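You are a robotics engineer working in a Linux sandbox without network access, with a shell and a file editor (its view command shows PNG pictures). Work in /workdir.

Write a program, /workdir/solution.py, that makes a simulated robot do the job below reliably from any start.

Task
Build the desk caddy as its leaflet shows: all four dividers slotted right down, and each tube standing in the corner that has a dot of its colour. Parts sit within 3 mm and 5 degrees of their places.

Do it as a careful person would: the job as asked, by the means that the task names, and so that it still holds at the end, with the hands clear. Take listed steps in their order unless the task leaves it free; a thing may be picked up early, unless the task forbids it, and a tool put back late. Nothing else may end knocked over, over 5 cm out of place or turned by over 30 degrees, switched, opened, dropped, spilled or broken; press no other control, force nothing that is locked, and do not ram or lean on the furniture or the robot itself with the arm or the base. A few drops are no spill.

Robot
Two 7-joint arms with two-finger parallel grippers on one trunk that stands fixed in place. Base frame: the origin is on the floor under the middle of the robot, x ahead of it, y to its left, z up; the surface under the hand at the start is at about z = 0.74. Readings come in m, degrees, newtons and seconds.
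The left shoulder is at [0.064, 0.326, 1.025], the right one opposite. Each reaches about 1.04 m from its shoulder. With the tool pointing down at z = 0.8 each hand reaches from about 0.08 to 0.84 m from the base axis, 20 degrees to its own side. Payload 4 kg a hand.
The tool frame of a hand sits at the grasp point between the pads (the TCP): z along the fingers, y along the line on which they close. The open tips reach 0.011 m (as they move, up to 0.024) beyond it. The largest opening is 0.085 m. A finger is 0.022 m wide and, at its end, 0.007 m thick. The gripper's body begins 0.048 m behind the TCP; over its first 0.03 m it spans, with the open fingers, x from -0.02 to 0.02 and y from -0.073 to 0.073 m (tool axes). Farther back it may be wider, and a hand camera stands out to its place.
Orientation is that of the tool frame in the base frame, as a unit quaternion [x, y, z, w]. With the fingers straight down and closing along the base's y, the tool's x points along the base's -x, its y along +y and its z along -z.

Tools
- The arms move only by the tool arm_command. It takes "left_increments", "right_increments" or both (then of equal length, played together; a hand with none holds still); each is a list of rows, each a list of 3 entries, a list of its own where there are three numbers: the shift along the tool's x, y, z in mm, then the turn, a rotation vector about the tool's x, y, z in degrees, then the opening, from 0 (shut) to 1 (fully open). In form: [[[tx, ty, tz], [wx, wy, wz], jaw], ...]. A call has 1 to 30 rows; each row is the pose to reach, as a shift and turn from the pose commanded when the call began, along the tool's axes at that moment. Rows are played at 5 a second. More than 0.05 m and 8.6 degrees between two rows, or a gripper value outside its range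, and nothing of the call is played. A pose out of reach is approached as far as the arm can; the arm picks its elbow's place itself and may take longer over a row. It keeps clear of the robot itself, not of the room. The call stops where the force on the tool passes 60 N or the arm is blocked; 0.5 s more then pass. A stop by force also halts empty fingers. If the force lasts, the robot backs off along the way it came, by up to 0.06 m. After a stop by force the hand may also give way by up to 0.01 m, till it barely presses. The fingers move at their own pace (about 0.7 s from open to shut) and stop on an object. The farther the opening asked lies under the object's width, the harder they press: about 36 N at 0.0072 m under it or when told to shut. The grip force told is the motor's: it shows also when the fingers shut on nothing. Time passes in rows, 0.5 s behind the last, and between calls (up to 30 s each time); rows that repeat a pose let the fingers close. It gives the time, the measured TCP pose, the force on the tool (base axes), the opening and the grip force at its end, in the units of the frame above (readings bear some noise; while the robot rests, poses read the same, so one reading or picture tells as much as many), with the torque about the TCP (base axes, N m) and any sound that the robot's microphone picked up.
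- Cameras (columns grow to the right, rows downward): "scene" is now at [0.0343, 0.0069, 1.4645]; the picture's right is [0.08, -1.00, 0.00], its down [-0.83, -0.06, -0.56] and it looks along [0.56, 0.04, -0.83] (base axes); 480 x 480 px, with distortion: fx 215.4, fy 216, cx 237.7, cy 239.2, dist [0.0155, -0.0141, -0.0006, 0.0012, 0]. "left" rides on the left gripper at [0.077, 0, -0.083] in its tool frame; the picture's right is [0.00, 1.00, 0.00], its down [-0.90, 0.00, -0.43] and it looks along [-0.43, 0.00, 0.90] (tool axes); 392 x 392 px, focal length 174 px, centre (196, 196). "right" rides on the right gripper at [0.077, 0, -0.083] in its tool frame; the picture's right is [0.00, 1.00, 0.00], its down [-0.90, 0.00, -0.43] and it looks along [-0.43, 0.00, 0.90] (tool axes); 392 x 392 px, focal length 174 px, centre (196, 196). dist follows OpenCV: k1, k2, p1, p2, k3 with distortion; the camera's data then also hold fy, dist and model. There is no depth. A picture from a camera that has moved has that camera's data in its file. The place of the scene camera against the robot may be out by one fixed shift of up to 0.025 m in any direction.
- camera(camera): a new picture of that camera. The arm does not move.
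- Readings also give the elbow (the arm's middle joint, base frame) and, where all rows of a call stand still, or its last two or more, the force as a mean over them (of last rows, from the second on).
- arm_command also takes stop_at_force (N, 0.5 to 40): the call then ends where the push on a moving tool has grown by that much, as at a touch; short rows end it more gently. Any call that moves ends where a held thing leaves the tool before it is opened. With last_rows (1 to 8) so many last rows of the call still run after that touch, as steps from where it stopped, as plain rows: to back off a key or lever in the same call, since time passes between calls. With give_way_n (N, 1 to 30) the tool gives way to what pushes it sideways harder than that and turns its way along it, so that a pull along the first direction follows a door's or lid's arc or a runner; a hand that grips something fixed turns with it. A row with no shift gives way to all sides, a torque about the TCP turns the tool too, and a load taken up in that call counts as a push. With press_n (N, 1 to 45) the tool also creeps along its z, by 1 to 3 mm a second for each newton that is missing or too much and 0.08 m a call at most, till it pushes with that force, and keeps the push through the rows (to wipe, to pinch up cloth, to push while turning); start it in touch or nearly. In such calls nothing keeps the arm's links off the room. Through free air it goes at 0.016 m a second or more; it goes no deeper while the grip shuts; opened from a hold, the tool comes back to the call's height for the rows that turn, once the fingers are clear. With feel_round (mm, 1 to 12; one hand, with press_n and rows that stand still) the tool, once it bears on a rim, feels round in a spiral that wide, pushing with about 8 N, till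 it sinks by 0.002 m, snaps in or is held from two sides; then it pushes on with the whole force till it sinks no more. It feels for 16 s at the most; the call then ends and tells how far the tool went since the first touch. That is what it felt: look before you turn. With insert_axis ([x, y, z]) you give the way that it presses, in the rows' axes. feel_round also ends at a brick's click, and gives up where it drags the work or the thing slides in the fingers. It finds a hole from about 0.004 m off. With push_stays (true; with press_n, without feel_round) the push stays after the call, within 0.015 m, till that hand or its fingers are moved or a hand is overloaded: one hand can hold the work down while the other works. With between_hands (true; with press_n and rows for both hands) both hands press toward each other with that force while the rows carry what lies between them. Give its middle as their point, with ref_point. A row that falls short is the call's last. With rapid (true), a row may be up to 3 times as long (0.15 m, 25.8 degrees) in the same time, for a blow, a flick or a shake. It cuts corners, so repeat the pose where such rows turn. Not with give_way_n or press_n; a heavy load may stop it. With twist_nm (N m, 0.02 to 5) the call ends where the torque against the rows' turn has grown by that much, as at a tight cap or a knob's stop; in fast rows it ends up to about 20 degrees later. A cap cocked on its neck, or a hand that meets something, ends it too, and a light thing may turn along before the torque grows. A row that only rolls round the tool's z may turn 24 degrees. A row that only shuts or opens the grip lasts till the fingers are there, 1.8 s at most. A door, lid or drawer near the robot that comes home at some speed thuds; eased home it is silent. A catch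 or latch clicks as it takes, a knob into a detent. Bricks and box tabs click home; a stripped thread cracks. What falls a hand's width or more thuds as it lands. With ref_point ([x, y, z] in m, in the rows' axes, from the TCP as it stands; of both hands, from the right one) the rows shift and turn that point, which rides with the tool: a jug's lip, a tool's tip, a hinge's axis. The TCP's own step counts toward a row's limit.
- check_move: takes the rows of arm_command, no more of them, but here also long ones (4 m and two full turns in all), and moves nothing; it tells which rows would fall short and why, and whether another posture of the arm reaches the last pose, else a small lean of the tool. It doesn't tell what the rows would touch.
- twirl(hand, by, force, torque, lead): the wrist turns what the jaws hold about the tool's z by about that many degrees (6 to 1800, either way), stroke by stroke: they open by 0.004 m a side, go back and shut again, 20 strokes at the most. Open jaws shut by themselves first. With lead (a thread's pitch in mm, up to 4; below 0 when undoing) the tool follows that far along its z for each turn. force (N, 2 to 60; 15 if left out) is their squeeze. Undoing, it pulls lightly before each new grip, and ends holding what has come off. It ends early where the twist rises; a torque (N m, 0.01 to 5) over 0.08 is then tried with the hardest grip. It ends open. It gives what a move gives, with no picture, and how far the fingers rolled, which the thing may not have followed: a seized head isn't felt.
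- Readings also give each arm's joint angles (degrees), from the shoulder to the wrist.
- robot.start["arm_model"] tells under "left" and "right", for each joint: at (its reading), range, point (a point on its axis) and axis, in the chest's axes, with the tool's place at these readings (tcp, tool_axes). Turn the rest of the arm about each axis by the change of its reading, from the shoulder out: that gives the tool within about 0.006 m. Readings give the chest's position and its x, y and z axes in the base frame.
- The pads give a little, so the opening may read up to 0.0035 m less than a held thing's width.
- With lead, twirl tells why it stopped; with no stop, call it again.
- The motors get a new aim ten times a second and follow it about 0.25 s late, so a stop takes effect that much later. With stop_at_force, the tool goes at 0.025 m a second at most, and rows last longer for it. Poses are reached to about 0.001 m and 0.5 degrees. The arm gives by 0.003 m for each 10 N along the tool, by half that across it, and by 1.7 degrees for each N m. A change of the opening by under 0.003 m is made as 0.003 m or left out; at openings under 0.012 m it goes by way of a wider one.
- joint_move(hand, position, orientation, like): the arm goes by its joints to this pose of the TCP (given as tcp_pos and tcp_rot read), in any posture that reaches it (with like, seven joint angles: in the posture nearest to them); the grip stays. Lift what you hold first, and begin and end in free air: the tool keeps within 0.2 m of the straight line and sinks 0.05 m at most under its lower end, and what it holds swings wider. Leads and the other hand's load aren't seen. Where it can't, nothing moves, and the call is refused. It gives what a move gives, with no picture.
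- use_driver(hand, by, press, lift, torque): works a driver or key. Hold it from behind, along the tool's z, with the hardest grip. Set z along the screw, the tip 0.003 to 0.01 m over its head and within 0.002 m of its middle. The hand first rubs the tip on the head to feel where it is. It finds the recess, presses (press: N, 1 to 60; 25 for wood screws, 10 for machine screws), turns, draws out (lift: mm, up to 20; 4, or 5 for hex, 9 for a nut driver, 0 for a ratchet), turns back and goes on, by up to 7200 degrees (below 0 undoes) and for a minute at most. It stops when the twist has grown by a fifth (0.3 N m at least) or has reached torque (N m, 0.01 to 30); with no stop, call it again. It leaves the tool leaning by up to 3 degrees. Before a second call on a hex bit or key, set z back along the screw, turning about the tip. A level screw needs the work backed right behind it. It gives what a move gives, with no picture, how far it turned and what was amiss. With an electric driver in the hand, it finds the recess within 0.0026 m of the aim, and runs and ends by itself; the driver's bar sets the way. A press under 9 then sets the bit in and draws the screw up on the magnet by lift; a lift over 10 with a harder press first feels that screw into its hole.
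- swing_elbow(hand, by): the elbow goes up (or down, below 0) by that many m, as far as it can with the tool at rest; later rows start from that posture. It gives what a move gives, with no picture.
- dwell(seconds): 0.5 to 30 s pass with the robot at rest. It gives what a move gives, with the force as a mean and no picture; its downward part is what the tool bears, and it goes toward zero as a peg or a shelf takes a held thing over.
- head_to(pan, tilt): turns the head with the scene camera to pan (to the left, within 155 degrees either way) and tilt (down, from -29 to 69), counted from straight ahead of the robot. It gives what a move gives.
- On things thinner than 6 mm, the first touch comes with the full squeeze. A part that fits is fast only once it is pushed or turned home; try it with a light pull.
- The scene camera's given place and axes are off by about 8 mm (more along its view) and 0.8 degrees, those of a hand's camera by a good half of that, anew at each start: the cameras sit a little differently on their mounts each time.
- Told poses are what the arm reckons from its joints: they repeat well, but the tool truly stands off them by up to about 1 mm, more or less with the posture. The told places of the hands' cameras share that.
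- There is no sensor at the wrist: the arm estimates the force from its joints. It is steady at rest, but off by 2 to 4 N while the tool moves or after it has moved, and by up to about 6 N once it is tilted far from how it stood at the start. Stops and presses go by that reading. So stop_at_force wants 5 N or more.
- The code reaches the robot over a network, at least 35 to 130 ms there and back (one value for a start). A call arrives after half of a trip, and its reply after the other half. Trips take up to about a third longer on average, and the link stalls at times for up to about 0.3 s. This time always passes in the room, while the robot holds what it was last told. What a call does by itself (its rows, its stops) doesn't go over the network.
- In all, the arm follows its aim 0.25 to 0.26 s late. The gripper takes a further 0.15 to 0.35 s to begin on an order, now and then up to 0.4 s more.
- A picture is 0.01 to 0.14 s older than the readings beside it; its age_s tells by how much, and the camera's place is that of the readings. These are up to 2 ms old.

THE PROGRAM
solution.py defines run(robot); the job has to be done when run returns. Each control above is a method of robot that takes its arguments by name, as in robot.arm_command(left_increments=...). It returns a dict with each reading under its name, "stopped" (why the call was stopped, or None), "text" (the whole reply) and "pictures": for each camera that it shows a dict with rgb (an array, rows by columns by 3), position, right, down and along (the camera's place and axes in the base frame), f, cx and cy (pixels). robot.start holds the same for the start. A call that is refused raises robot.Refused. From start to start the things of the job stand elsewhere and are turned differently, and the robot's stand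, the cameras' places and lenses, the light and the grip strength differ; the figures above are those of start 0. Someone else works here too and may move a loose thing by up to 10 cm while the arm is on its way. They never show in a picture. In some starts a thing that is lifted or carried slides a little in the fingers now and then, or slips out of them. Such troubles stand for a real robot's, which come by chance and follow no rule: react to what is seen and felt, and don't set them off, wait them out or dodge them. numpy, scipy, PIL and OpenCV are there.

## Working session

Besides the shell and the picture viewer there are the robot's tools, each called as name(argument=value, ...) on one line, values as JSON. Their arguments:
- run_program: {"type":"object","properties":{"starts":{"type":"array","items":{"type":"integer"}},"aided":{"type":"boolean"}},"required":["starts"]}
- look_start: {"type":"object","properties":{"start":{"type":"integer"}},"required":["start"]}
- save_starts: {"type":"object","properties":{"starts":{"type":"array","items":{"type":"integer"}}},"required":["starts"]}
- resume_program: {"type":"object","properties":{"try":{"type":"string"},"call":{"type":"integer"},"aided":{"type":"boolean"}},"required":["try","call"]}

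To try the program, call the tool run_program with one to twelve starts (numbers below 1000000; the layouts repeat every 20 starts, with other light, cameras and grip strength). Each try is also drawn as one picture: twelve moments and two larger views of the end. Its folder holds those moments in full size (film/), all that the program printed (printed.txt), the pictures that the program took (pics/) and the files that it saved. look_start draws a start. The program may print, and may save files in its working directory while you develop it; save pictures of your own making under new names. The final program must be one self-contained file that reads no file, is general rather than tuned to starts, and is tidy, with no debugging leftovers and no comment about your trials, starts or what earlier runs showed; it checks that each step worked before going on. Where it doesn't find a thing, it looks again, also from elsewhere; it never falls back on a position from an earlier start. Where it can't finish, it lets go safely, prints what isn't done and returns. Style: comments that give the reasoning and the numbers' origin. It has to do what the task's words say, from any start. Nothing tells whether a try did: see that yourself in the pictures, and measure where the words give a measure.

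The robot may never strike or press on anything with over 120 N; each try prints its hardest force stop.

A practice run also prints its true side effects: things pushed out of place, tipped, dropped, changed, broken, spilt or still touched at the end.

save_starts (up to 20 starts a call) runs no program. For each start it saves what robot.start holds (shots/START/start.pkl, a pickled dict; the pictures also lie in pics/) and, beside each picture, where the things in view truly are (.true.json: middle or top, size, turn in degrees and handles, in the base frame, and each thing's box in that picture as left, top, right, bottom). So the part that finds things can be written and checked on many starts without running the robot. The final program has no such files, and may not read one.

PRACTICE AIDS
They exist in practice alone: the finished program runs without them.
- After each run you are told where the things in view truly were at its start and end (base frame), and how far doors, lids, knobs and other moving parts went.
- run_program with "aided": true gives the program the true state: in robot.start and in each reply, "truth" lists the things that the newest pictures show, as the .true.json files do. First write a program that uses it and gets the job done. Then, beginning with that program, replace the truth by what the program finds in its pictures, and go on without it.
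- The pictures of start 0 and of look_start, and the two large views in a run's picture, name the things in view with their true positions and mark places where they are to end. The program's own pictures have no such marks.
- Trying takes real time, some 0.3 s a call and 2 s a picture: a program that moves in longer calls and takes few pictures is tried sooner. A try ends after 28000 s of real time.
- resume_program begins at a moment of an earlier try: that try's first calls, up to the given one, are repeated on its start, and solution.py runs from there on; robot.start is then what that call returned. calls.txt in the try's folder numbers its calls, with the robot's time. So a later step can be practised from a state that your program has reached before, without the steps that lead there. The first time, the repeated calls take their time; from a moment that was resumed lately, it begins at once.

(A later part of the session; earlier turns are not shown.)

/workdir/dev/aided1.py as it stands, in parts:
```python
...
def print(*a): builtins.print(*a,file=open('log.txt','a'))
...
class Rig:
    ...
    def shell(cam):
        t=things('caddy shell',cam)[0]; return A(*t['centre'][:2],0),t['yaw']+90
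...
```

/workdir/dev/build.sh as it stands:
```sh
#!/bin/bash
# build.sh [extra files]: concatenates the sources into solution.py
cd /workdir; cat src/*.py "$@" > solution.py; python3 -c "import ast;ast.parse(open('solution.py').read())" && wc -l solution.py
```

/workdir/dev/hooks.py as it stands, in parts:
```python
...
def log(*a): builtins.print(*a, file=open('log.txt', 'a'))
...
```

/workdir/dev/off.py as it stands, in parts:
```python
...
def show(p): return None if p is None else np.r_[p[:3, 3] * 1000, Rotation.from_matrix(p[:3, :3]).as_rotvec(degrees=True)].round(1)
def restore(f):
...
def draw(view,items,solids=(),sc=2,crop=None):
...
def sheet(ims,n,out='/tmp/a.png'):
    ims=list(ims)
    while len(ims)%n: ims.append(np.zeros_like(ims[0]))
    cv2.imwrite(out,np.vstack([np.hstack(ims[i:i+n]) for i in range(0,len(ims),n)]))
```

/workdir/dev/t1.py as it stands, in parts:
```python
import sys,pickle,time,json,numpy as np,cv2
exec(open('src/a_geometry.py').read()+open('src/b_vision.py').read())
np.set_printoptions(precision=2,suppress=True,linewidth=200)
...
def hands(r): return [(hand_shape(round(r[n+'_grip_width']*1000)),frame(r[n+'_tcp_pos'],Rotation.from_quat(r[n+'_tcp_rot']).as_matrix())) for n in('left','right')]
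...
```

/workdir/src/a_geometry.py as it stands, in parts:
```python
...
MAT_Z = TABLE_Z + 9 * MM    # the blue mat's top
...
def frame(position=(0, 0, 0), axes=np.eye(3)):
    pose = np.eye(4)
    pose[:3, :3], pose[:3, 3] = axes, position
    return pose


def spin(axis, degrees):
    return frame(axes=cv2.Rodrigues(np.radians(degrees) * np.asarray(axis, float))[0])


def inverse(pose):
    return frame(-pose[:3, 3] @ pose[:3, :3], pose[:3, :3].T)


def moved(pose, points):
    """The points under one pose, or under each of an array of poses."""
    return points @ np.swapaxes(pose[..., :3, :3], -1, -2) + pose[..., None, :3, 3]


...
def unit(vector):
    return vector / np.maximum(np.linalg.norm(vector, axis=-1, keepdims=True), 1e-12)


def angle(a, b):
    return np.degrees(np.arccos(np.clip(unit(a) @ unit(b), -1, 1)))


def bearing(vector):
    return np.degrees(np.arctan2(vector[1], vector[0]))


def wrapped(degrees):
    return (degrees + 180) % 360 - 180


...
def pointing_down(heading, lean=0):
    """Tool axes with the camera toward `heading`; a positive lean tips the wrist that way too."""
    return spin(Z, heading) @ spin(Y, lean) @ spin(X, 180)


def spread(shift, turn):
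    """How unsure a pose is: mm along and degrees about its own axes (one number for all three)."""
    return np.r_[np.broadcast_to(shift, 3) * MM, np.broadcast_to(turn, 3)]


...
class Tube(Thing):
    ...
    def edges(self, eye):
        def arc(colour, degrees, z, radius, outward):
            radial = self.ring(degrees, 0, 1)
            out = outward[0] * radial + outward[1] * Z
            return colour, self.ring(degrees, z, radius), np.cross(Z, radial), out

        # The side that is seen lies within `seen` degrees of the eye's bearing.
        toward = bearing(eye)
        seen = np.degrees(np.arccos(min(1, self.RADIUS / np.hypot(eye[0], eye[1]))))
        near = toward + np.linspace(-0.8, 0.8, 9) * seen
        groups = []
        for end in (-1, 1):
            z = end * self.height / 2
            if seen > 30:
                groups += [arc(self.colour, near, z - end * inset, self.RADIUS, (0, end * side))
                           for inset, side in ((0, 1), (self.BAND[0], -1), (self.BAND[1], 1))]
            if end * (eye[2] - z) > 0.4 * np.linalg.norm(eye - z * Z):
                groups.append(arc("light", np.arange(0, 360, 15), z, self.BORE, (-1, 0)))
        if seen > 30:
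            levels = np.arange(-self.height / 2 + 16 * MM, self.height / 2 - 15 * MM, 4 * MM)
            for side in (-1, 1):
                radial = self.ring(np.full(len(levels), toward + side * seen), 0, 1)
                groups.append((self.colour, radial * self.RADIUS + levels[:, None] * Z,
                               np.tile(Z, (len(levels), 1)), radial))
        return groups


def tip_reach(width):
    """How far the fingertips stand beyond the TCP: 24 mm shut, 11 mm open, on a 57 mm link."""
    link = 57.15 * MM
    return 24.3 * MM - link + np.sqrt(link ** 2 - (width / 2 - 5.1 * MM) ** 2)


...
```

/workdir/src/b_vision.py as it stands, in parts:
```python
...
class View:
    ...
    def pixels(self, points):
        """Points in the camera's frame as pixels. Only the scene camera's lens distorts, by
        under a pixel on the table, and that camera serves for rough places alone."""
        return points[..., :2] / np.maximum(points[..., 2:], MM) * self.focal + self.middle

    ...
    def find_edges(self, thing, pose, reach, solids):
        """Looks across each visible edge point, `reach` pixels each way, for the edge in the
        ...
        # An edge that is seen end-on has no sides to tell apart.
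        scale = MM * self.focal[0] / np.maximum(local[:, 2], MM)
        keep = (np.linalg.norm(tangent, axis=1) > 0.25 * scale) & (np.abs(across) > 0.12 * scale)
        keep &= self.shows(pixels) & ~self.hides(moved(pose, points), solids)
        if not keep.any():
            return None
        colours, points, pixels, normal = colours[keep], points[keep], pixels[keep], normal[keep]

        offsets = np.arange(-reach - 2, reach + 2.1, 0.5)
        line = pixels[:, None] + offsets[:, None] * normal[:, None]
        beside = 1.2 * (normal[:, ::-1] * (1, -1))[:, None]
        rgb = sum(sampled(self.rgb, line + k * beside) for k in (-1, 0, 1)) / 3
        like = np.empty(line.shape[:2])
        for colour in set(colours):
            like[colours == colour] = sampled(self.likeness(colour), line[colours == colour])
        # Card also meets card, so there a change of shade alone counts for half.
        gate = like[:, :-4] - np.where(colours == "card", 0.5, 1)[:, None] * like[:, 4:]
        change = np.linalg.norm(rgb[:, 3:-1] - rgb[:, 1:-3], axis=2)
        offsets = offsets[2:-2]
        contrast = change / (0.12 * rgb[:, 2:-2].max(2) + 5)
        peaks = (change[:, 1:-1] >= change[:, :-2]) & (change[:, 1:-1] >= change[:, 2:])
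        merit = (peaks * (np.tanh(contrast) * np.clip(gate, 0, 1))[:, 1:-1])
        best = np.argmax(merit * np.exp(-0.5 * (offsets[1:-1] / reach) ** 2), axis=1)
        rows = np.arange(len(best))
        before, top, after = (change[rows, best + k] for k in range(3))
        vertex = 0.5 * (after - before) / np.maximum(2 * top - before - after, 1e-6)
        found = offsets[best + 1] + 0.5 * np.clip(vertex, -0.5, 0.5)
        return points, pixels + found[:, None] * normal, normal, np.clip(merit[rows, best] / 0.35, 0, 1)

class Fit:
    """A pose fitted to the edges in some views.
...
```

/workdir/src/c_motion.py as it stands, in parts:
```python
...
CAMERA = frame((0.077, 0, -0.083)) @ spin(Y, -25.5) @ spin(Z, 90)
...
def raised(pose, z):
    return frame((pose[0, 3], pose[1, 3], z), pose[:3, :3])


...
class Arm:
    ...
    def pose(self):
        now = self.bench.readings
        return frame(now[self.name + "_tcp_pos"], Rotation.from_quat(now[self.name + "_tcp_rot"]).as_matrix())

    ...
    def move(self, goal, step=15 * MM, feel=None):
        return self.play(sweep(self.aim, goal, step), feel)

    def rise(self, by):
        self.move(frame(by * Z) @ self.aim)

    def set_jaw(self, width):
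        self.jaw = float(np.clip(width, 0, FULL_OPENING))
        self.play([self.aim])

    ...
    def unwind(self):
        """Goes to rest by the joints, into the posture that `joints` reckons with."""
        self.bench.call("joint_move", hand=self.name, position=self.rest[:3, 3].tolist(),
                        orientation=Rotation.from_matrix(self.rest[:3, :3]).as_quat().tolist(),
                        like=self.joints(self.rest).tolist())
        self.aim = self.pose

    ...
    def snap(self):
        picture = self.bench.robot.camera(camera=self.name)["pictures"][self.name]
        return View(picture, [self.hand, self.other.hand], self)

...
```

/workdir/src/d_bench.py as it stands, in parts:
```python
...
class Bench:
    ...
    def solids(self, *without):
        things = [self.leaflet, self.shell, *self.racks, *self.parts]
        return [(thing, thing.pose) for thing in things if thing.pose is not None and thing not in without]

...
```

View /workdir/start0/pics/000_scene.png

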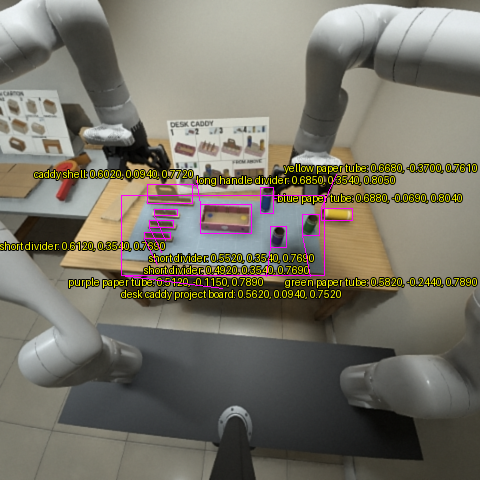

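```bash
cd /workdir; cat > dev/t5.py <<'E'
exec(open('/workdir/dev/off.py').read())
b,V,d=restore(sys.argv[1])
P={0:[(0.668,-0.37,0.761),(0.688,-0.069,0.804),(0.512,-0.115,0.789),(0.582,-0.244,0.789)],3:[(0.548,-0.204,0.804),(0.508,-0.033,0.804),(0.374,-0.067,0.789),(0.36,-0.216,0.789)]}[int(sys.argv[2])]
for t,p in zip(b.tubes,P): t.pose=frame(p)@(spin(Z,-93)@spin(Y,90) if p[2]<0.77 else np.eye(4))
sheet([draw(v,[(t,t.pose) for t in b.tubes]+[(b.shell,b.shell.pose)],b.solids(),sc=1.5) for v in V[9:]],3)
E
python3 dev/t5.py runs/010_start3/d01_survey.pkl 3
```

```text
(no output)
```

View /tmp/a.png

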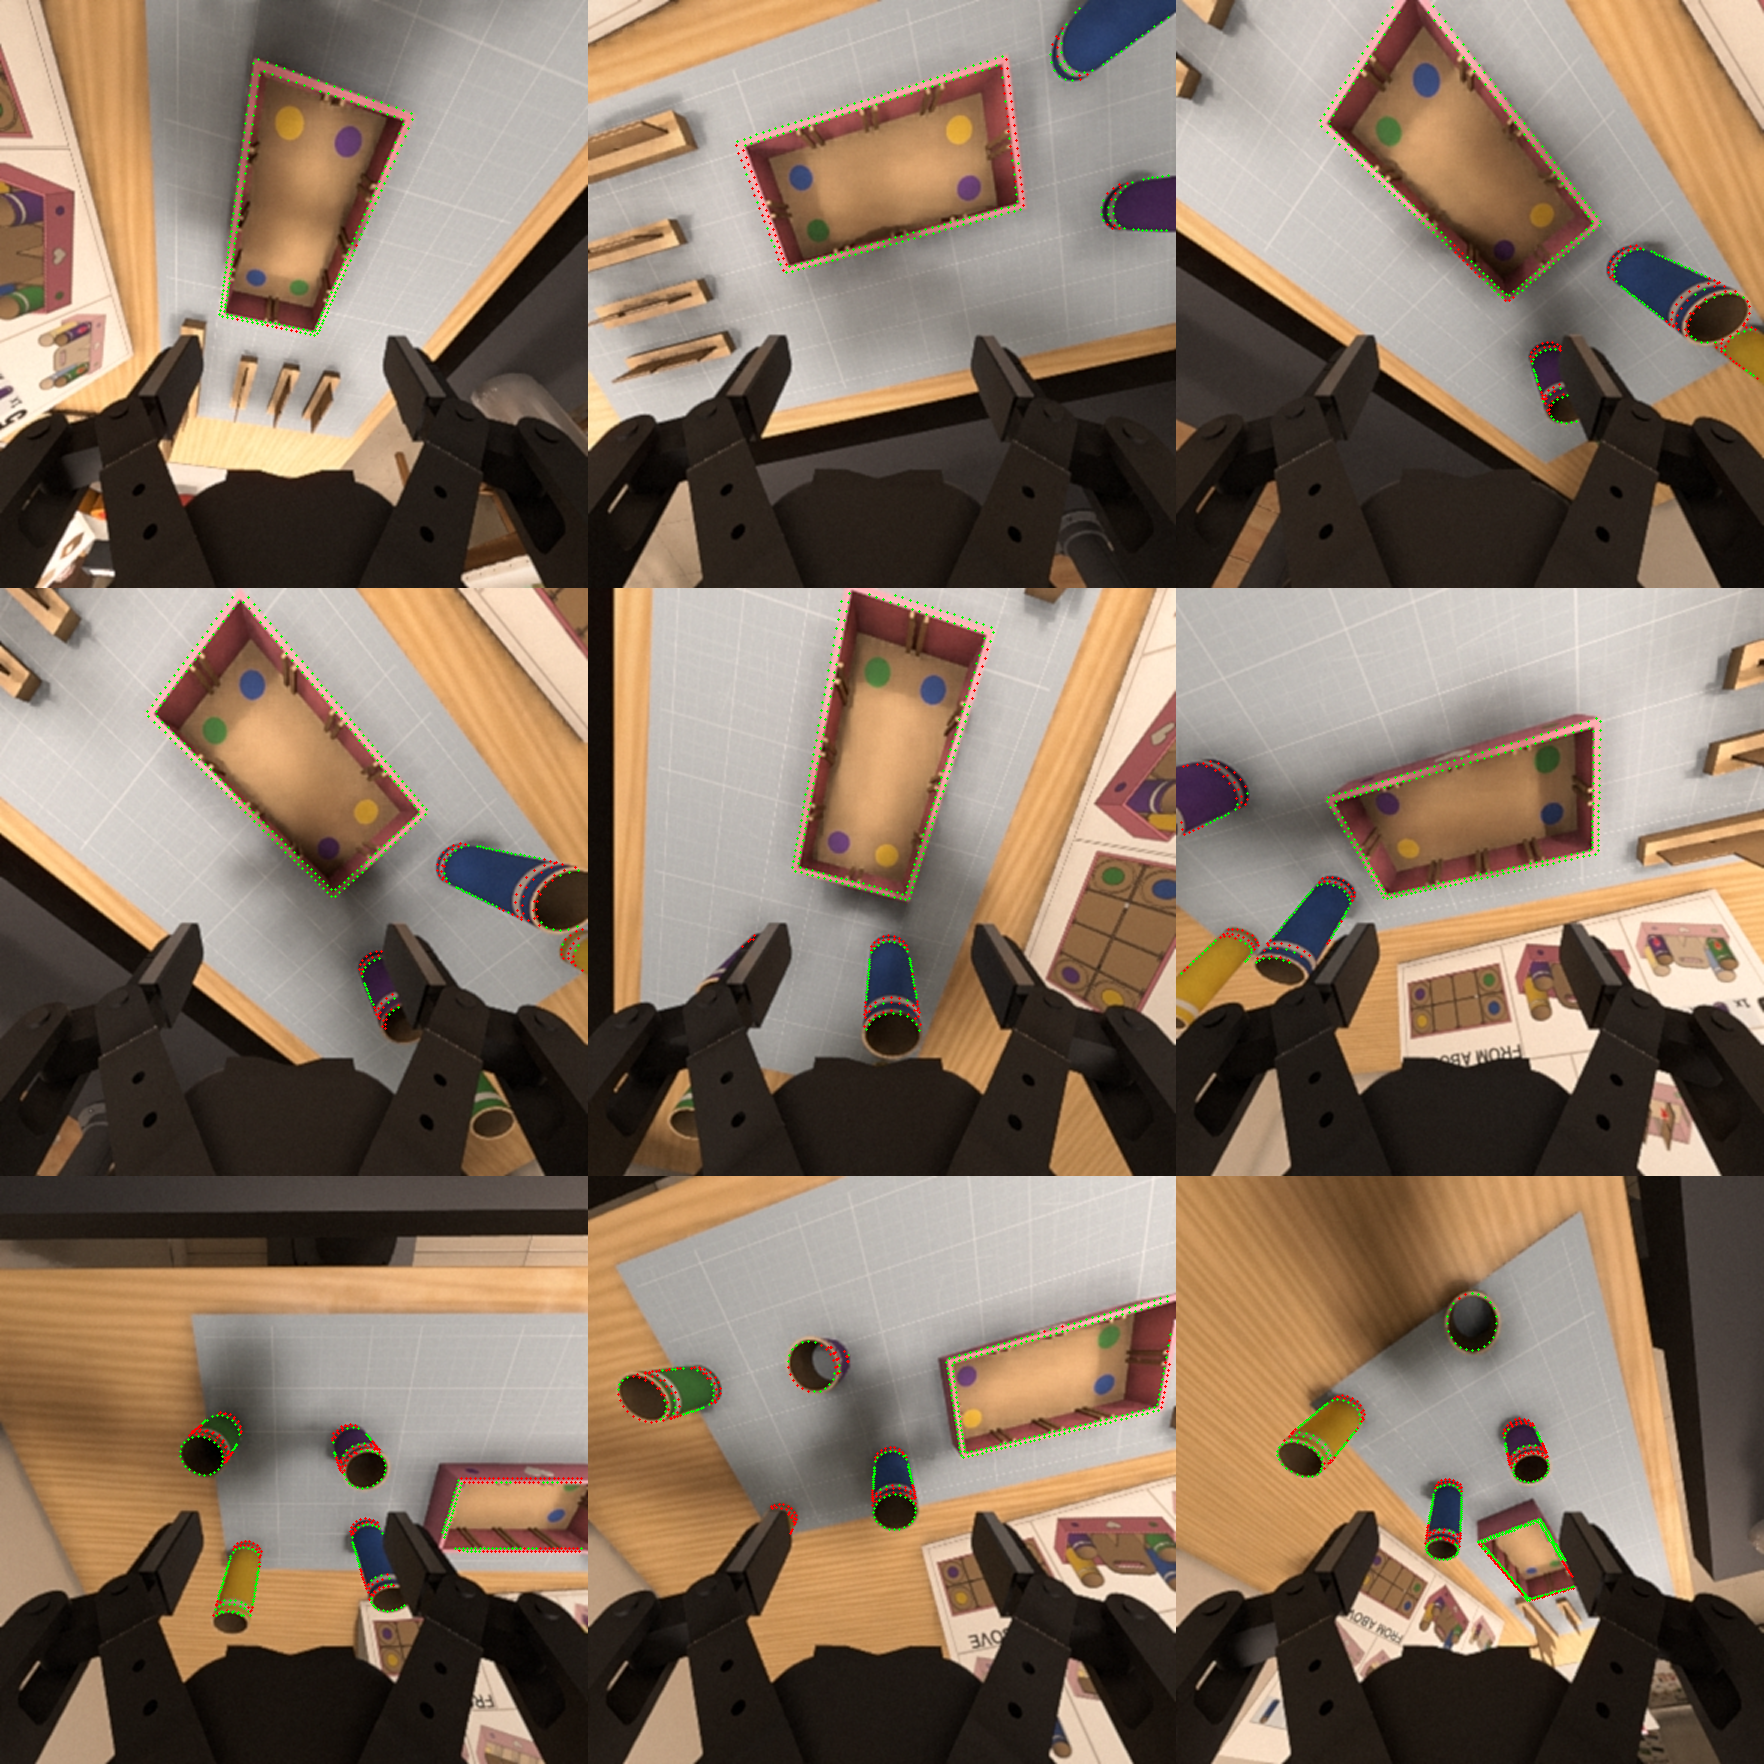

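```bash
cd /workdir; cat > dev/t6.py <<'E'
exec(open('/workdir/dev/off.py').read())
for f in sys.argv[1:]:
    b,V,d=restore(f); print(f)
    for k,v in enumerate(V):
        dd=show(inverse(v.hands[0][1]@CAMERA)@v.told)
        fit=Fit(b.shell,b.shell.pose,[v],[],spread((3,3,3),(1,1,1)),(3,2,1.5,1.5))
        e=v.find_edges(b.shell,b.shell.pose,2,[])
        if e is None: print(k,dd); continue
        px=v.pixels(moved(inverse(v.pose)@b.shell.pose,e[0])); m=((px-e[1])*e[2]).sum(1)
        print(k,dd,'rms px %.2f'%np.sqrt(np.average(m**2,weights=e[3]+1e-6)),fit.seen,'%.2f'%fit.support,show(inverse(b.shell.pose)@fit.pose))
E
python3 dev/t6.py runs/010_start3/d01_survey.pkl runs/010_start0/d01_survey.pkl; cat runs/010_start3/pics/*right.json | head -40; ls runs/010_start3 runs/010_start3/pics | head -30
```

```text
runs/010_start3/d01_survey.pkl
0 [-0.3  0.7  0.5 -0.  -0.  -0.1] rms px 0.91 234 0.99 [ 0.5 -0.8  0.4 -0.  -0.1  0.8]
1 [-0.1  0.7  0.2 -0.   0.  -0.2] rms px 1.15 234 1.00 [ 0.6 -0.6  0.2  0.1  0.2  1.1]
2 [-0.3 -0.1  0.1  0.   0.   0.1] rms px 1.08 231 1.00 [ 0.5 -1.3 -0.   0.   0.1  0.7]
3 [-0.5  0.2  0.  -0.  -0.1  0.1] rms px 0.95 234 1.00 [ 0.2 -0.8  0.7 -0.   0.2  0.7]
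4 [-0.2 -0.3  0.   0.  -0.   0. ] rms px 0.86 234 1.00 [ 0.4 -0.5  0.4 -0.2  0.1  0.8]
5 [ 0.4 -0.4 -0.3  0.  -0.   0.1] rms px 0.78 234 1.00 [ 0.5 -0.7  0.4 -0.   0.   0.8]
6 [ 0.7  0.3 -0.   0.1 -0.   0. ] rms px 1.47 234 0.96 [ 3.5  0.8  1.   0.1 -0.2  0.9]
7 [ 0.2 -0.1 -0.1 -0.   0.  -0. ] rms px 1.55 37 0.97 [ 2.2 -1.3  0.6  0.2  0.3  0.2]
8 [ 0.8 -0.   0.2 -0.  -0.1  0. ] rms px 1.42 219 0.86 [ 3.6 -0.1  1.6 -0.   0.2  0.8]
9 [-0.3  0.7  0.4  0.  -0.  -0. ] rms px 0.21 234 0.97 [-0.   0.1  0.   0.   0.   0. ]
10 [-1.  -0.1  0.6  0.1  0.2  0. ] rms px 0.76 234 1.00 [ 0.3 -1.4 -0.6 -0.3  0.1 -0. ]
11 [-0.2 -0.4 -0.3  0.  -0.   0.1] rms px 0.35 224 0.95 [-0.1  0.4  0.2  0.2 -0.1 -0. ]
12 [-0.1 -0.3  0.   0.   0.  -0. ] rms px 0.26 232 1.00 [-0.3  0.   0.2  0.1  0.1  0. ]
13 [ 0.8  0.1  0.5 -0.   0.   0.2] rms px 0.58 227 1.00 [ 0.6 -0.6  0.1  0.1 -0.1 -0.1]
14 [ 0.9  0.2  0.  -0.1  0.   0. ] rms px 0.24 234 1.00 [-0.3  0.2  0.2  0.2  0.1 -0. ]
15 [ 0.7  0.4  0.5 -0.   0.   0. ] rms px 0.94 125 0.89 [1.3 0.8 1.  0.3 0.2 0. ]
16 [ 0.8 -0.   0.1  0.1 -0.   0.1] rms px 0.54 212 1.00 [ 0.4  0.4  0.8  0.2 -0.1 -0. ]
17 [-0.2  0.8  0.7  0.   0.1  0. ] rms px 0.68 210 0.74 [ 0.9  0.7 -0.1  0.   0.2 -0.1]
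runs/010_start0/d01_survey.pkl
0 [-0.6  0.   0.4 -0.  -0.   0. ] rms px 1.16 234 1.00 [ 0.1 -0.2 -0.6  0.4  0.  -1.5]
1 [ 0.2  0.3 -0.1  0.  -0.1  0.1] rms px 1.37 192 1.00 [ 0.3  0.3  0.6  0.2 -0.  -1.6]
2 [ 0.2 -0.3  0.1 -0.   0.   0.1] rms px 1.31 215 1.00 [ 0.2 -0.  -0.3 -0.2  0.1 -1.6]
3 [ 0.4  0.4  0.4 -0.  -0.   0.1] rms px 1.27 227 1.00 [-1.5  0.5 -0.9  0.2 -0.  -1.6]
4 [ 0.6  0.3  0.2  0.1 -0.   0. ] rms px 1.37 231 1.00 [ 0.3 -0.5 -0.3 -0.  -0.  -1.6]
5 [ 0.6 -0.  -0.1  0.1  0.1 -0.1] rms px 1.24 234 1.00 [ 0.4  1.4 -0.4 -0.1 -0.1 -1.4]
6 [ 0.2  0.5  0.   0.  -0.  -0. ] rms px 1.05 234 0.96 [-2.1 -1.1  1.6  0.1 -0.6 -1.2]
7 [ 0.5  0.5 -0.   0.   0.   0.1] rms px 0.83 40 1.00 [-2.  -0.3  0.   0.1 -0.4 -0.6]
8 [0.2 0.7 0.2 0.1 0.  0.1] rms px 0.92 197 0.89 [-1.9 -0.1  0.5  0.3 -0.5 -0.7]
9 [-0.7 -0.2  0.8 -0.  -0.1 -0. ] rms px 0.26 234 1.00 [ 0.1  0.3 -0.5  0.5 -0.1 -0. ]
10 [-0.  -0.3 -0.1 -0.1 -0.1  0. ] rms px 0.38 234 1.00 [-0.4 -0.5 -0.2 -0.1  0.4 -0. ]
11 [ 0.8 -0.4 -0.3 -0.1 -0.1 -0. ] rms px 0.33 207 1.00 [ 0.3  0.1  0.2 -0.1  0.  -0. ]
12 [ 0.7 -0.3 -0.  -0.  -0.1 -0. ] rms px 0.21 218 1.00 [-0.1 -0.   0.5 -0.3  0.2  0.1]
13 [ 0.4  0.1  0.4 -0.  -0.  -0.1] rms px 0.32 199 1.00 [-0.3  0.  -0.2 -0.2 -0.1 -0. ]
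14 [0.1 0.5 0.6 0.  0.  0. ] rms px 0.18 234 1.00 [ 0.3 -0.1 -0.1 -0.2 -0.1 -0.1]
15 [-0.2  0.9  0.9  0.   0.1 -0. ] rms px 1.39 175 0.99 [-2.5  1.1 -0.8 -0.4 -0.6 -0.2]
16 [ 0.1  0.8  0.4 -0.  -0.  -0. ] rms px 1.24 204 1.00 [-1.9  0.6  0.4 -0.1 -0.3 -0. ]
17 [-0.9  0.5  0.5 -0.  -0.   0.1] rms px 1.61 234 0.97 [-4.9  0.9  0.9  0.2 -0.4 -0.2]
{"position": [0.3781, -0.0662, 1.1018], "right": [-0.0001, 1.0, 0.0014], "down": [0.9029, -0.0005, 0.4297], "along": [0.4297, 0.0012, -0.9029], "f": 174.0, "cx": 196.0, "cy": 196.0, "age_s": 0.112}{"position": [0.4745, 0.0626, 0.9886], "right": [-0.9651, -0.2616, -0.0007], "down": [-0.2135, 0.7861, 0.5801], "along": [-0.1512, 0.56, -0.8145], "f": 174.0, "cx": 196.0, "cy": 196.0, "age_s": 0.117}{"position": [0.4215, 0.1536, 1.0036], "right": [-0.2597, -0.9657, -0.0024], "down": [-0.9303, 0.2495, 0.2688], "along": [-0.2589, 0.072, -0.9632], "f": 174.0, "cx": 196.0, "cy": 196.0, "age_s": 0.111}{"position": [0.4551, 0.1489, 1.0056], "right": [0.7068, -0.7074, 0.0019], "down": [-0.6403, -0.6387, 0.4268], "along": [-0.3007, -0.3029, -0.9043], "f": 174.0, "cx": 196.0, "cy": 196.0, "age_s": 0.108}{"position": [0.43, 0.123, 1.0031], "right": [0.7069, -0.7073, 0.003], "down": [-0.6823, -0.6807, 0.2666], "along": [-0.1865, -0.1905, -0.9638], "f": 174.0, "cx": 196.0, "cy": 196.0, "age_s": 0.123}{"position": [0.4609, 0.1132, 1.0026], "right": [0.9651, 0.262, 0.0009], "down": [0.2525, -0.931, 0.2636], "along": [0.0699, -0.2543, -0.9646], "f": 174.0, "cx": 196.0, "cy": 196.0, "age_s": 0.12}{"position": [0.3695, 0.1678, 0.986], "right": [0.257, 0.9664, -0.0009], "down": [0.7876, -0.2089, 0.5796], "along": [0.5599, -0.1497, -0.8149], "f": 174.0, "cx": 196.0, "cy": 196.0, "age_s": 0.114}{"position": [0.2696, -0.1312, 1.0425], "right": [0.0003, 1.0,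 -0.0018], "down": [0.9031, 0.0005, 0.4294], "along": [0.4293, -0.0017, -0.9031], "f": 174.0, "cx": 196.0, "cy": 196.0, "age_s": 0.11}{"position": [0.3724, -0.0084, 1.0502], "right": [0.2608, 0.9653, 0.0049], "down": [0.8698, -0.2371, 0.4328], "along": [0.419, -0.1086, -0.9015], "f": 174.0, "cx": 196.0, "cy": 196.0, "age_s": 0.103}{"position": [0.3497, -0.2375, 1.0531], "right": [-0.8653, 0.5013, 0.0021], "down": [0.4102, 0.7055, 0.5779], "along": [0.2882, 0.5009, -0.8161], "f": 174.0, "cx": 196.0, "cy": 196.0, "age_s": 0.116}runs/010_start3:
calls.txt
d01_survey.pkl
film
film.png
log.txt
pics
printed.txt
solution.py

runs/010_start3/pics:
000_left.json
000_left.png
000_right.json
000_right.png
000_scene.json
000_scene.png
007_left.json
007_left.png
009_left.json
009_left.png
012_left.json
012_left.png
014_left.json
014_left.png
016_left.json
016_left.png
019_left.json
019_left.png
021_left.json
```

```bash
cd /workdir; cat > dev/x_pinch.py <<'E'
def run(robot):
    b = Bench(robot); L, R = b.arms
    def T(name, cam='scene'):
        return [t for t in robot.camera(camera=cam)['truth'] if t['name'].startswith(name)]
    def say(tag, a): log(tag, b.readings['time'], show(a.pose), 'w', a.width, b.readings[a.name + '_grasp_force'], b.readings[a.name + '_ft_force'], b.readings['stopped'])
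    try:
        for a in b.arms: a.unwind()
        S = np.array(T('caddy shell')[0]['centre'])
        D = np.array(min(T('short'), key=lambda t: t['centre'][0])['centre'])
        P = frame(D + 0.026 * Z) @ pointing_down(-90)
        L.jaw = 0.021; L.move(raised(P, 0.93), 0.04); L.move(P); L.set_jaw(0); L.move(raised(P, 0.86))
        Q = frame((S[0] - 0.13, S[1] + 0.05, 0.815)) @ spin(Y, 30) @ pointing_down(-90)
        L.move(raised(Q, 0.86)); L.move(Q); L.set_jaw(0.06); L.move(raised(Q, 0.92))
        t = min(T('short', 'left'), key=lambda t: np.linalg.norm(np.array(t['centre']) - Q[:3, 3])); log(t)
        C = frame(t['centre']) @ spin(Z, -90 + wrapped(2 * (t['yaw'] + 90)) / 2)
        # pinch near the left end
        P = C @ frame((-0.033, 0, 0)) @ pointing_down(0); P[2, 3] = MAT_Z + tip_reach(0.055)
        L.jaw = 0.055; L.move(raised(P, 0.85)); L.snap(); L.move(frame(0.008 * Z) @ P); say('near', L)
        touch = L.move(frame(-0.004 * Z) @ P, 0.002, 6); say('touch %s %.4f' % (touch, P[2, 3]), L)
        L.move(frame(0.0022 * Z) @ L.aim); L.set_jaw(0.046); say('46', L); L.set_jaw(0.0385); say('pinch', L); L.snap()
        L.rise(0.08); say('up', L); log(T('short', 'left'))
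        hold = inverse(L.pose) @ frame((*(L.pose @ frame((0.033, 0, 0)))[:2, 3], L.pose[2, 3] - tip_reach(0.041) + 0.0016)) @ frame(axes=L.pose[:3, :3]) @ spin(X, -90)
        A = frame((0.42, 0.0, 0.90)) @ spin(X, -45) @ pointing_down(0)
        L.move(A); say('present', L); L.snap()
        card = L.pose @ hold
        if card[2, 2] < 0: card = card @ spin(X, 180)
        log('card', show(card), T('short', 'left'))
        for off in (0.0, 0.012, 0.025):
            B = card @ frame((off * np.sign(card[0, 0]), 0, 0.026)) @ pointing_down(0 if card[0, 0] > 0 else 180)
            R.jaw = 0.021; R.move(B @ frame(-0.06 * Z), 0.03); R.snap()
            rows = [[[0, 0, 5.0 * k], [0, 0, 0], R.jaw / 0.085] for k in range(1, 13)]
            log(off, robot.check_move(right_increments=rows)['text'])
        B = card @ frame((0.012 * np.sign(card[0, 0]), 0, 0.026)) @ pointing_down(0 if card[0, 0] > 0 else 180)
        R.move(B @ frame(-0.06 * Z)); log(R.move(B, 0.004, 8)); say('around', R); log(show(B), b.readings['text']); R.snap(); robot.camera(camera='scene')
        R.set_jaw(0); say('closed', R); say('A', L)
        L.set_jaw(0.055); L.move(L.aim @ frame(-0.06 * Z)); L.snap(); say('B', R); L.move(L.rest, 0.03)
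        R.move(frame((0.42, -0.1, 0.9)) @ pointing_down(0)); say('B', R); log(T('short', 'right'))
    except Exception: log(traceback.format_exc(), b.readings['text'])
E
dev/build.sh dev/hooks.py dev/x_pinch.py
```

```text
1144 solution.py
```

run_program(starts=[5], aided=true)

```text
start 5: the program ran to its end; ended at 67 s after 46 calls; force stops 0; side effects: caddy cross2 is still touched; picture: runs/011_start5/film.png
truly, at the start (base frame, m): short divider middle [0.512, 0.354, 0.769], turned -90.0 degrees; short divider middle [0.452, 0.354, 0.769], turned -90.0 degrees; short divider middle [0.392, 0.354, 0.769], turned -90.0 degrees; long handle divider middle [0.585, 0.354, 0.805], turned -90.0 degrees; blue paper tube middle [0.603, -0.046, 0.804], turned 174.0 degrees; yellow paper tube middle [0.707, -0.184, 0.76], turned -88.0 degrees; green paper tube middle [0.424, -0.216, 0.789], turned -174.0 degrees; purple paper tube middle [0.483, -0.131, 0.789], turned -94.0 degrees; caddy shell middle [0.502, 0.094, 0.772], turned -90.0 degrees; desk caddy project board middle [0.462, 0.094, 0.752], turned -90.0 degrees; desk caddy leaflet middle [0.795, 0.11, 0.873], turned -82.0 degrees
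truly, at the end (base frame, m): short divider middle [0.512, 0.354, 0.769], turned -90.0 degrees; short divider middle [0.452, 0.354, 0.769], turned -90.0 degrees; short divider middle [0.41, -0.101, 0.874], turned 0.0 degrees; long handle divider middle [0.587, 0.354, 0.805], turned -90.0 degrees; blue paper tube middle [0.603, -0.046, 0.804], turned 174.0 degrees; yellow paper tube middle [0.707, -0.184, 0.76], turned -88.0 degrees; green paper tube middle [0.424, -0.216, 0.789], turned -174.0 degrees; purple paper tube middle [0.483, -0.131, 0.789], turned -94.0 degrees; caddy shell middle [0.502, 0.094, 0.772], turned -90.0 degrees; desk caddy project board middle [0.462, 0.094, 0.752], turned -90.0 degrees; desk caddy leaflet middle [0.795, 0.11, 0.873], turned -82.0 degrees
```

```bash
cd /workdir; cat runs/011_start5/log.txt | cut -c1-900
```

```text
{'name': 'short divider', 'centre': [0.329, 0.144, 0.751], 'size': [0.092, 0.003, 0.041], 'yaw': -90.0, 'tilt': 90, 'foot_top_z': [0.749, 0.752]}
near 36.7 [ 328.1  177.1  776.5  127.2 -127.    -0.2] w 0.0555 0.0 [-0.3, -0.9, 0.6] None
touch True 0.7687 38.5 [ 328.7  176.3  768.9  127.2 -127.2    0. ] w 0.0555 0.1 [0.0, -0.9, 2.5] stopped in row 6 (left hand): the force on the tool changed by as much as was asked; the commanded pose now lies on the row's line, as far along as the tool got
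46 40.5 [ 329.   177.4  771.1  127.3 -127.1    0. ] w 0.0465 0.1 [-0.5, -0.9, 1.1] None
pinch 42.4 [ 329.1  177.1  771.4  127.2 -127.2    0.2] w 0.0411 5.6 [0.2, -0.3, 3.7] None
up 44.2 [ 328.1  177.   851.9  127.4 -127.     0.2] w 0.0408 20.1 [-0.5, -0.8, 0.1] None
[{'name': 'short divider', 'centre': [0.512, 0.354, 0.769], 'size': [0.092, 0.003, 0.041], 'yaw': -90.0, 'tilt': 0, 'foot_top_z': [0.749, 0.79]}, {'name': 'short divider', 'centre': [0.452, 0.354, 0.769], 'size': [0.092, 0.003, 0.041], 'yaw': -90.0, 'tilt': 0, 'foot_top_z': [0.749, 0.79]}, {'name': 'short divider', 'centre': [0.329, 0.143, 0.832], 'size': [0.092, 0.003, 0.041], 'yaw': -90.0, 'tilt': 89, 'foot_top_z': [0.829, 0.834]}]
present 48.4 [420.1  -1.  898.7 135.    0.1  -0.1] w 0.0408 20.2 [2.0, 0.4, 1.7] None
card [453.  -15.6 884.   45.    0.2  -0. ] [{'name': 'short divider', 'centre': [0.512, 0.354, 0.769], 'size': [0.092, 0.003, 0.041], 'yaw': -90.0, 'tilt': 0, 'foot_top_z': [0.749, 0.79]}, {'name': 'short divider', 'centre': [0.452, 0.354, 0.769], 'size': [0.092, 0.003, 0.041], 'yaw': -90.0, 'tilt': 0, 'foot_top_z': [0.749, 0.79]}, {'name': 'short divider', 'centre': [0.454, -0.015, 0.884], 'size': [0.092, 0.003, 0.041], 'yaw': 0.0, 'tilt': 44, 'foot_top_z': [0.868, 0.901]}]
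0.0 every row is in reach
0.012 every row is in reach
0.025 every row is in reach
False
around 58.1 [ 464.5  -33.5  902.4 -135.    -0.     0.6] w 0.0204 0.0 [-1.4, 1.7, 1.1] None
[ 465.1  -34.   902.4 -135.    -0.     0.2] time: 58.1
left_tcp_pos: [0.4202, -0.0007, 0.8987]
left_tcp_rot: [0.924, 0.002, -0.001, 0.382]
left_ft_force: [1.3, 0.0, 1.7]
left_ft_torque: [0.02, 0.05, -0.29]
left_grip_width: 0.0408
left_grasp_force: 19.9
left_joint angles: [1.9, 32.8, -20.9, 117.7, -66.4, 34.2, 39.2]
left_elbow: [0.2862, 0.3282, 1.3801]
right_tcp_pos: [0.4645, -0.0335, 0.9024]
right_tcp_rot: [0.924, 0.0, -0.004, -0.383]
right_ft_force: [-1.4, 1.7, 1.1]
right_ft_torque: [-0.04, -0.35, -0.2]
right_grip_width: 0.0204
right_grasp_force: 0.0
right_joint angles: [4.9, 33.8, -8.2, 110.8, -62.3, 45.9, 38.2]
right_elbow: [0.2931, -0.3159, 1.3752]
right joints allow a turn about the tool's z of: [220.0, -250.0]
chest position: [0.0, -0.0001, 1.0248]
chest axes: [[1.0, 0.0, 0.0], [0.0, 1.0, 0.0], [0.0, 0.0, 1.0]]
head pan, tilt: [8.4, 57.9]
closed 59.6 [ 464.7  -33.5  902.8 -135.     0.1    0.6] w 0.0036 21.8 [-1.5, 3.1, 2.3] None
A 59.6 [420.1  -1.1 898.4 135.2   0.1  -0.1] w 0.0408 20.8 [1.9, -0.9, 0.7] None
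B 62.2 [ 464.7  -33.8  902.5 -135.    -0.     0.6] w 0.0033 21.2 [-1.2, 2.4, 1.5] None
B 67.3 [ 420.5 -100.1  900.9  179.9   -0.4    0. ] w 0.0033 21.1 [0.4, 0.9, 0.1] None
[{'name': 'short divider', 'centre': [0.512, 0.354, 0.769], 'size': [0.092, 0.003, 0.041], 'yaw': -90.0, 'tilt': 0, 'foot_top_z': [0.749, 0.79]}, {'name': 'short divider', 'centre': [0.452, 0.354, 0.769], 'size': [0.092, 0.003, 0.041], 'yaw': -90.0, 'tilt': 0, 'foot_top_z': [0.749, 0.79]}, {'name': 'short divider', 'centre': [0.41, -0.101, 0.874], 'size': [0.092, 0.003, 0.041], 'yaw': 0.0, 'tilt': 0, 'foot_top_z': [0.854, 0.895]}]
```

```bash
cd /workdir; ls runs/011_start5/pics/*.png | xargs -n1 basename | tr '\n' ' '; cat dev/mont.py; python3 dev/mont.py /tmp/a.png 1 4 $(ls runs/011_start5/pics/*.png | tail -n +6 | grep -v scene | sed -n '1,3p;5p;8p;10,11p;12p')
```

```text
000_left.png 000_right.png 000_scene.png 005_scene.png 006_scene.png 017_left.png 020_left.png 027_left.png 030_left.png 032_left.png 033_left.png 036_right.png 039_right.png 042_right.png 047_right.png 048_scene.png 052_left.png 056_right.png import sys, cv2, numpy as np
# usage: mont.py out scale cols files...
out=sys.argv[1]; sc=float(sys.argv[2]); n=int(sys.argv[3])
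ims=[]
for f in sys.argv[4:]:
    i=cv2.imread(f); i=cv2.resize(i,(int(392*sc),int(392*sc*i.shape[0]/i.shape[1])),interpolation=cv2.INTER_CUBIC)
    cv2.putText(i,'/'.join(f.split('/')[-3:]).replace('runs/','').replace('/pics',''),(2,12),0,0.4,(0,255,255),1); ims.append(i)
while len(ims)%n: ims.append(np.zeros_like(ims[0]))
cv2.imwrite(out,np.vstack([np.hstack(ims[i:i+n]) for i in range(0,len(ims),n)]))
```

View /tmp/a.png

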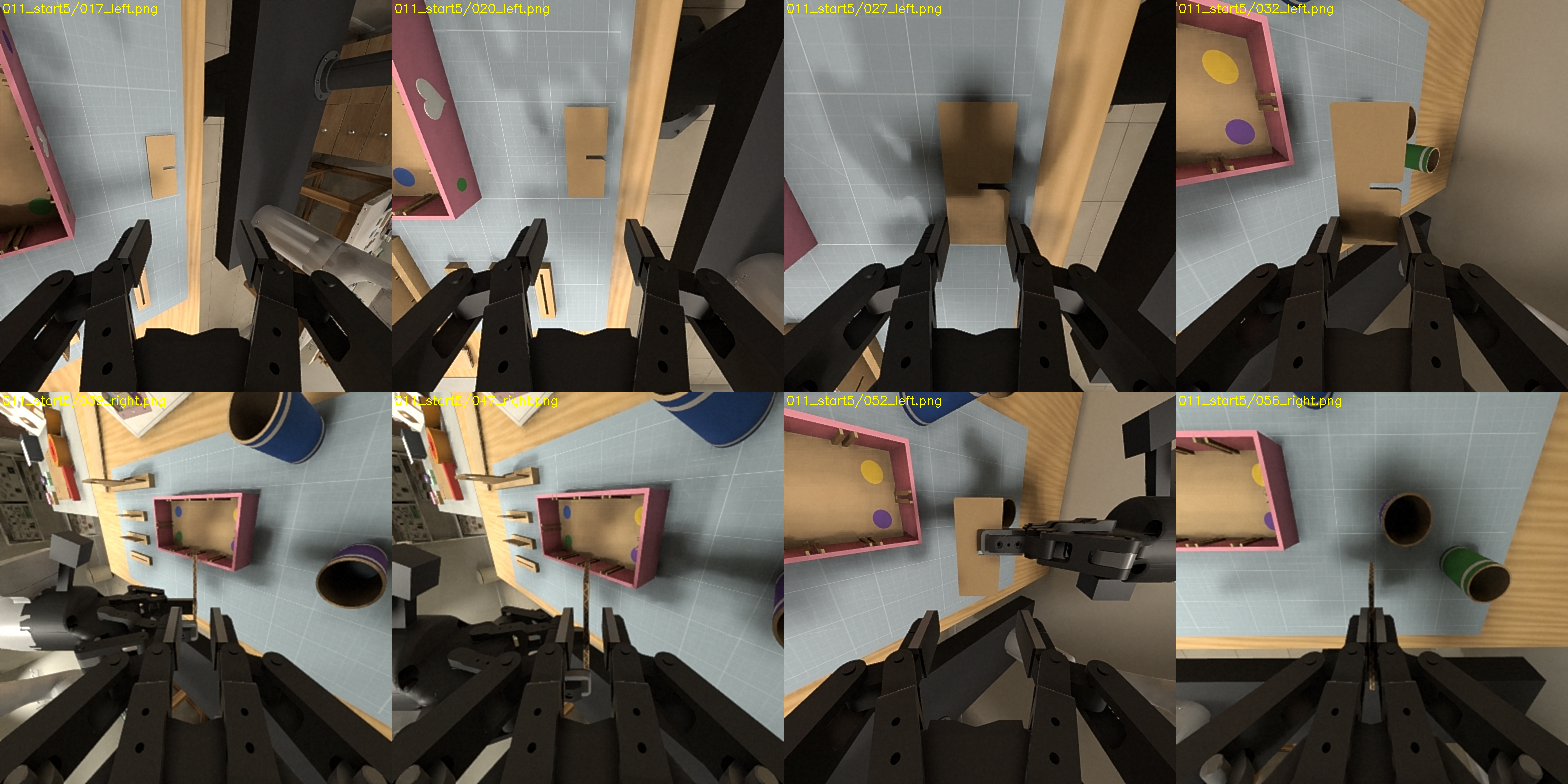

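```bash
cd /workdir; cat > dev/t5.py <<'E'
exec(open('/workdir/dev/off.py').read())
b,V,d=restore('runs/010_start3/d01_survey.pkl')
P=[(0.548,-0.204,0.804),(0.508,-0.033,0.804),(0.374,-0.067,0.789),(0.36,-0.216,0.789)]
for t,p in zip(b.tubes,P): t.pose=frame(p)
ims=[]
for k,n in ((11,1),(13,1),(14,1),(17,0),(16,3),(14,2)):
    t=b.tubes[n]; f=Fit(t,t.pose,[V[k]],[],spread(2,(1,1,0))); print(f.support,f.seen,show(inverse(t.pose)@f.pose))
    ims.append(draw(V[k],[(t,f.pose)],[],sc=4,crop=(t.place+0.02*Z,400)))
sheet(ims,3)
E
python3 dev/t5.py
```

```text
0.5965240296587272 118 [-0.6  0.5 -0.8 -0.1 -0.   0. ]
0.5119527170485618 105 [-0.3 -0.1 -0.5 -0.2 -0.   0. ]
0.5991909028316285 87 [-0.4  0.4 -1.1 -0.  -0.   0. ]
0.6953024604767221 118 [ 0.4  0.6 -0.5 -0.1 -0.3  0. ]
0.6661586864373649 104 [-1.2  0.9 -1.1 -0.1  0.1  0. ]
0.7009961754828368 45 [-1.   1.2 -1.3 -0.2  0.1  0. ]
```

View /tmp/a.png

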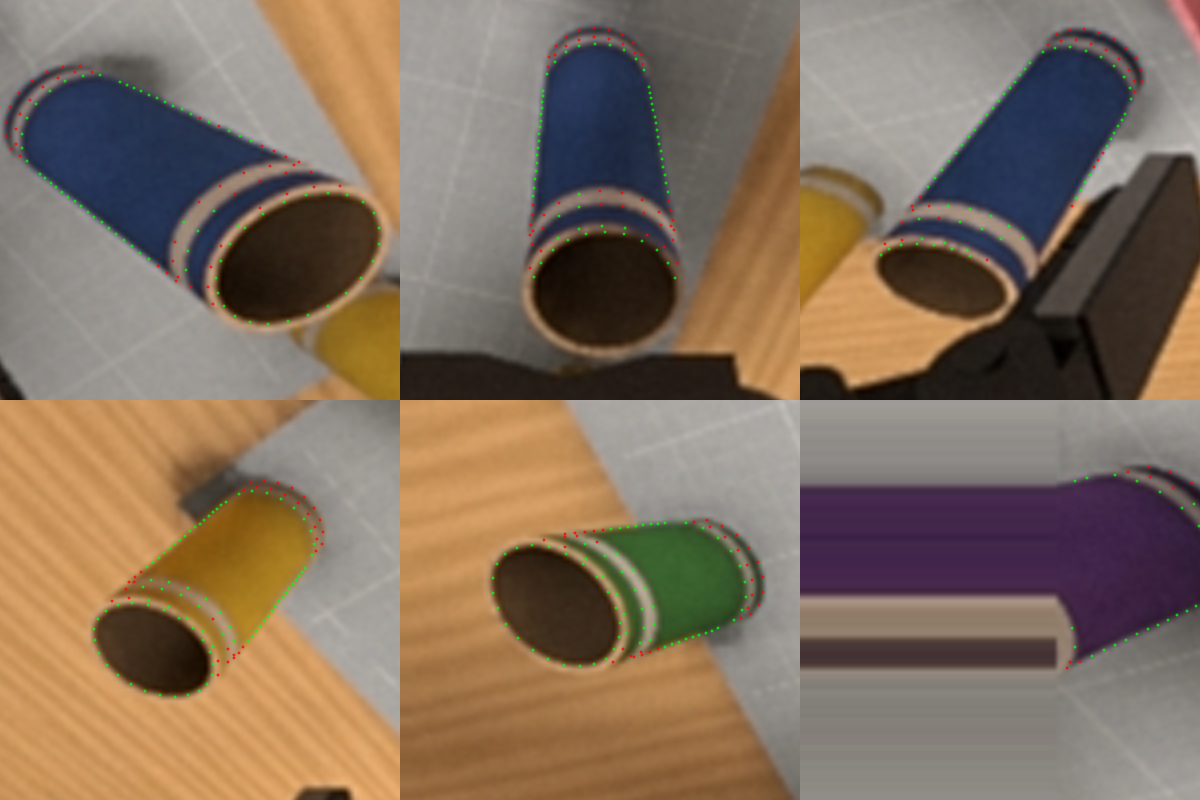

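```bash
cd /workdir; python3 - <<'E'
import re
def sub(f,a,b,n=1):
    s=open(f).read(); assert s.count(a)>=1,(f,a); open(f,'w').write(s.replace(a,b) if n==0 else s.replace(a,b,n))
A,B,C,D='src/a_geometry.py','src/b_vision.py','src/c_motion.py','src/d_bench.py'
# geometry helpers that also take arrays
sub(A,'''def angle(a, b):
    return np.degrees(np.arccos(np.clip(unit(a) @ unit(b), -1, 1)))


def bearing(vector):
    return np.degrees(np.arctan2(vector[1], vector[0]))
''','''def dot(a, b):
    return (a * b).sum(-1)


def angle(a, b):
    return np.degrees(np.arccos(np.clip(dot(unit(a), unit(b)), -1, 1)))


def bearing(vector):
    return np.degrees(np.arctan2(vector[..., 1], vector[..., 0]))
''')
sub(A,'''            z = end * self.height / 2
            if seen > 30:
                groups += [arc(self.colour, near, z - end * inset, self.RADIUS, (0, end * side))
                           for inset, side in ((0, 1), (self.BAND[0], -1), (self.BAND[1], 1))]
            if end * (eye[2] - z) > 0.4 * np.linalg.norm(eye - z * Z):
''','''            z = end * self.height / 2
            distance = np.linalg.norm(eye - z * Z)
            # The strip beyond the band blurs away where it looks narrower than 0.03 rad (5 pixels).
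            stripes = [(self.BAND[1], 1), (self.BAND[0], -1), (0, 1)]
            if self.BAND[0] * (np.hypot(eye[0], eye[1]) - self.RADIUS) / distance ** 2 < 0.03:
                stripes = stripes[:1]
            if seen > 30:
                groups += [arc(self.colour, near, z - end * inset, self.RADIUS, (0, end * side))
                           for inset, side in stripes]
            if end * (eye[2] - z) > 0.4 * distance:
''')
sub(B,'''        offsets = np.arange(-reach - 2, reach + 2.1, 0.5)''','''        offsets = np.arange(-reach - 3.5, reach + 3.6, 0.5)''')
sub(B,'''        # Card also meets card, so there a change of shade alone counts for half.
        gate = like[:, :-4] - np.where(colours == "card", 0.5, 1)[:, None] * like[:, 4:]
        change = np.linalg.norm(rgb[:, 3:-1] - rgb[:, 1:-3], axis=2)
        offsets = offsets[2:-2]
        contrast = change / (0.12 * rgb[:, 2:-2].max(2) + 5)
''','''        # Blur mixes the colours at an edge, so they are read from 1 to 2.5 pixels to each side.
        # Card also meets card, so there a change of shade alone counts for half.
        around = np.lib.stride_tricks.sliding_window_view(like, 11, axis=1)
        gate = around[..., :4].max(2) - np.where(colours == "card", 0.5, 1)[:, None] * around[..., 7:].min(2)
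        change = np.linalg.norm(rgb[:, 6:-4] - rgb[:, 4:-6], axis=2)
        offsets = offsets[5:-5]
        contrast = change / (0.12 * rgb[:, 5:-5].max(2) + 5)
''')
E
python3 dev/t5.py
```

```text
0.9074482179465415 82 [-0.6  0.5 -0.8 -0.  -0.   0. ]
0.850725027405302 69 [-0.3 -0.1 -0.6 -0.2 -0.   0. ]
0.9417012107098707 57 [-0.3  0.4 -1.1 -0.   0.   0. ]
0.9122479297568007 82 [ 0.4  0.6 -0.5 -0.1 -0.2  0. ]
0.8644649981887015 68 [-1.2  0.9 -1.2  0.   0.1  0. ]
0.89381930088223 27 [-1.   1.1 -1.3 -0.2  0.1  0. ]
```

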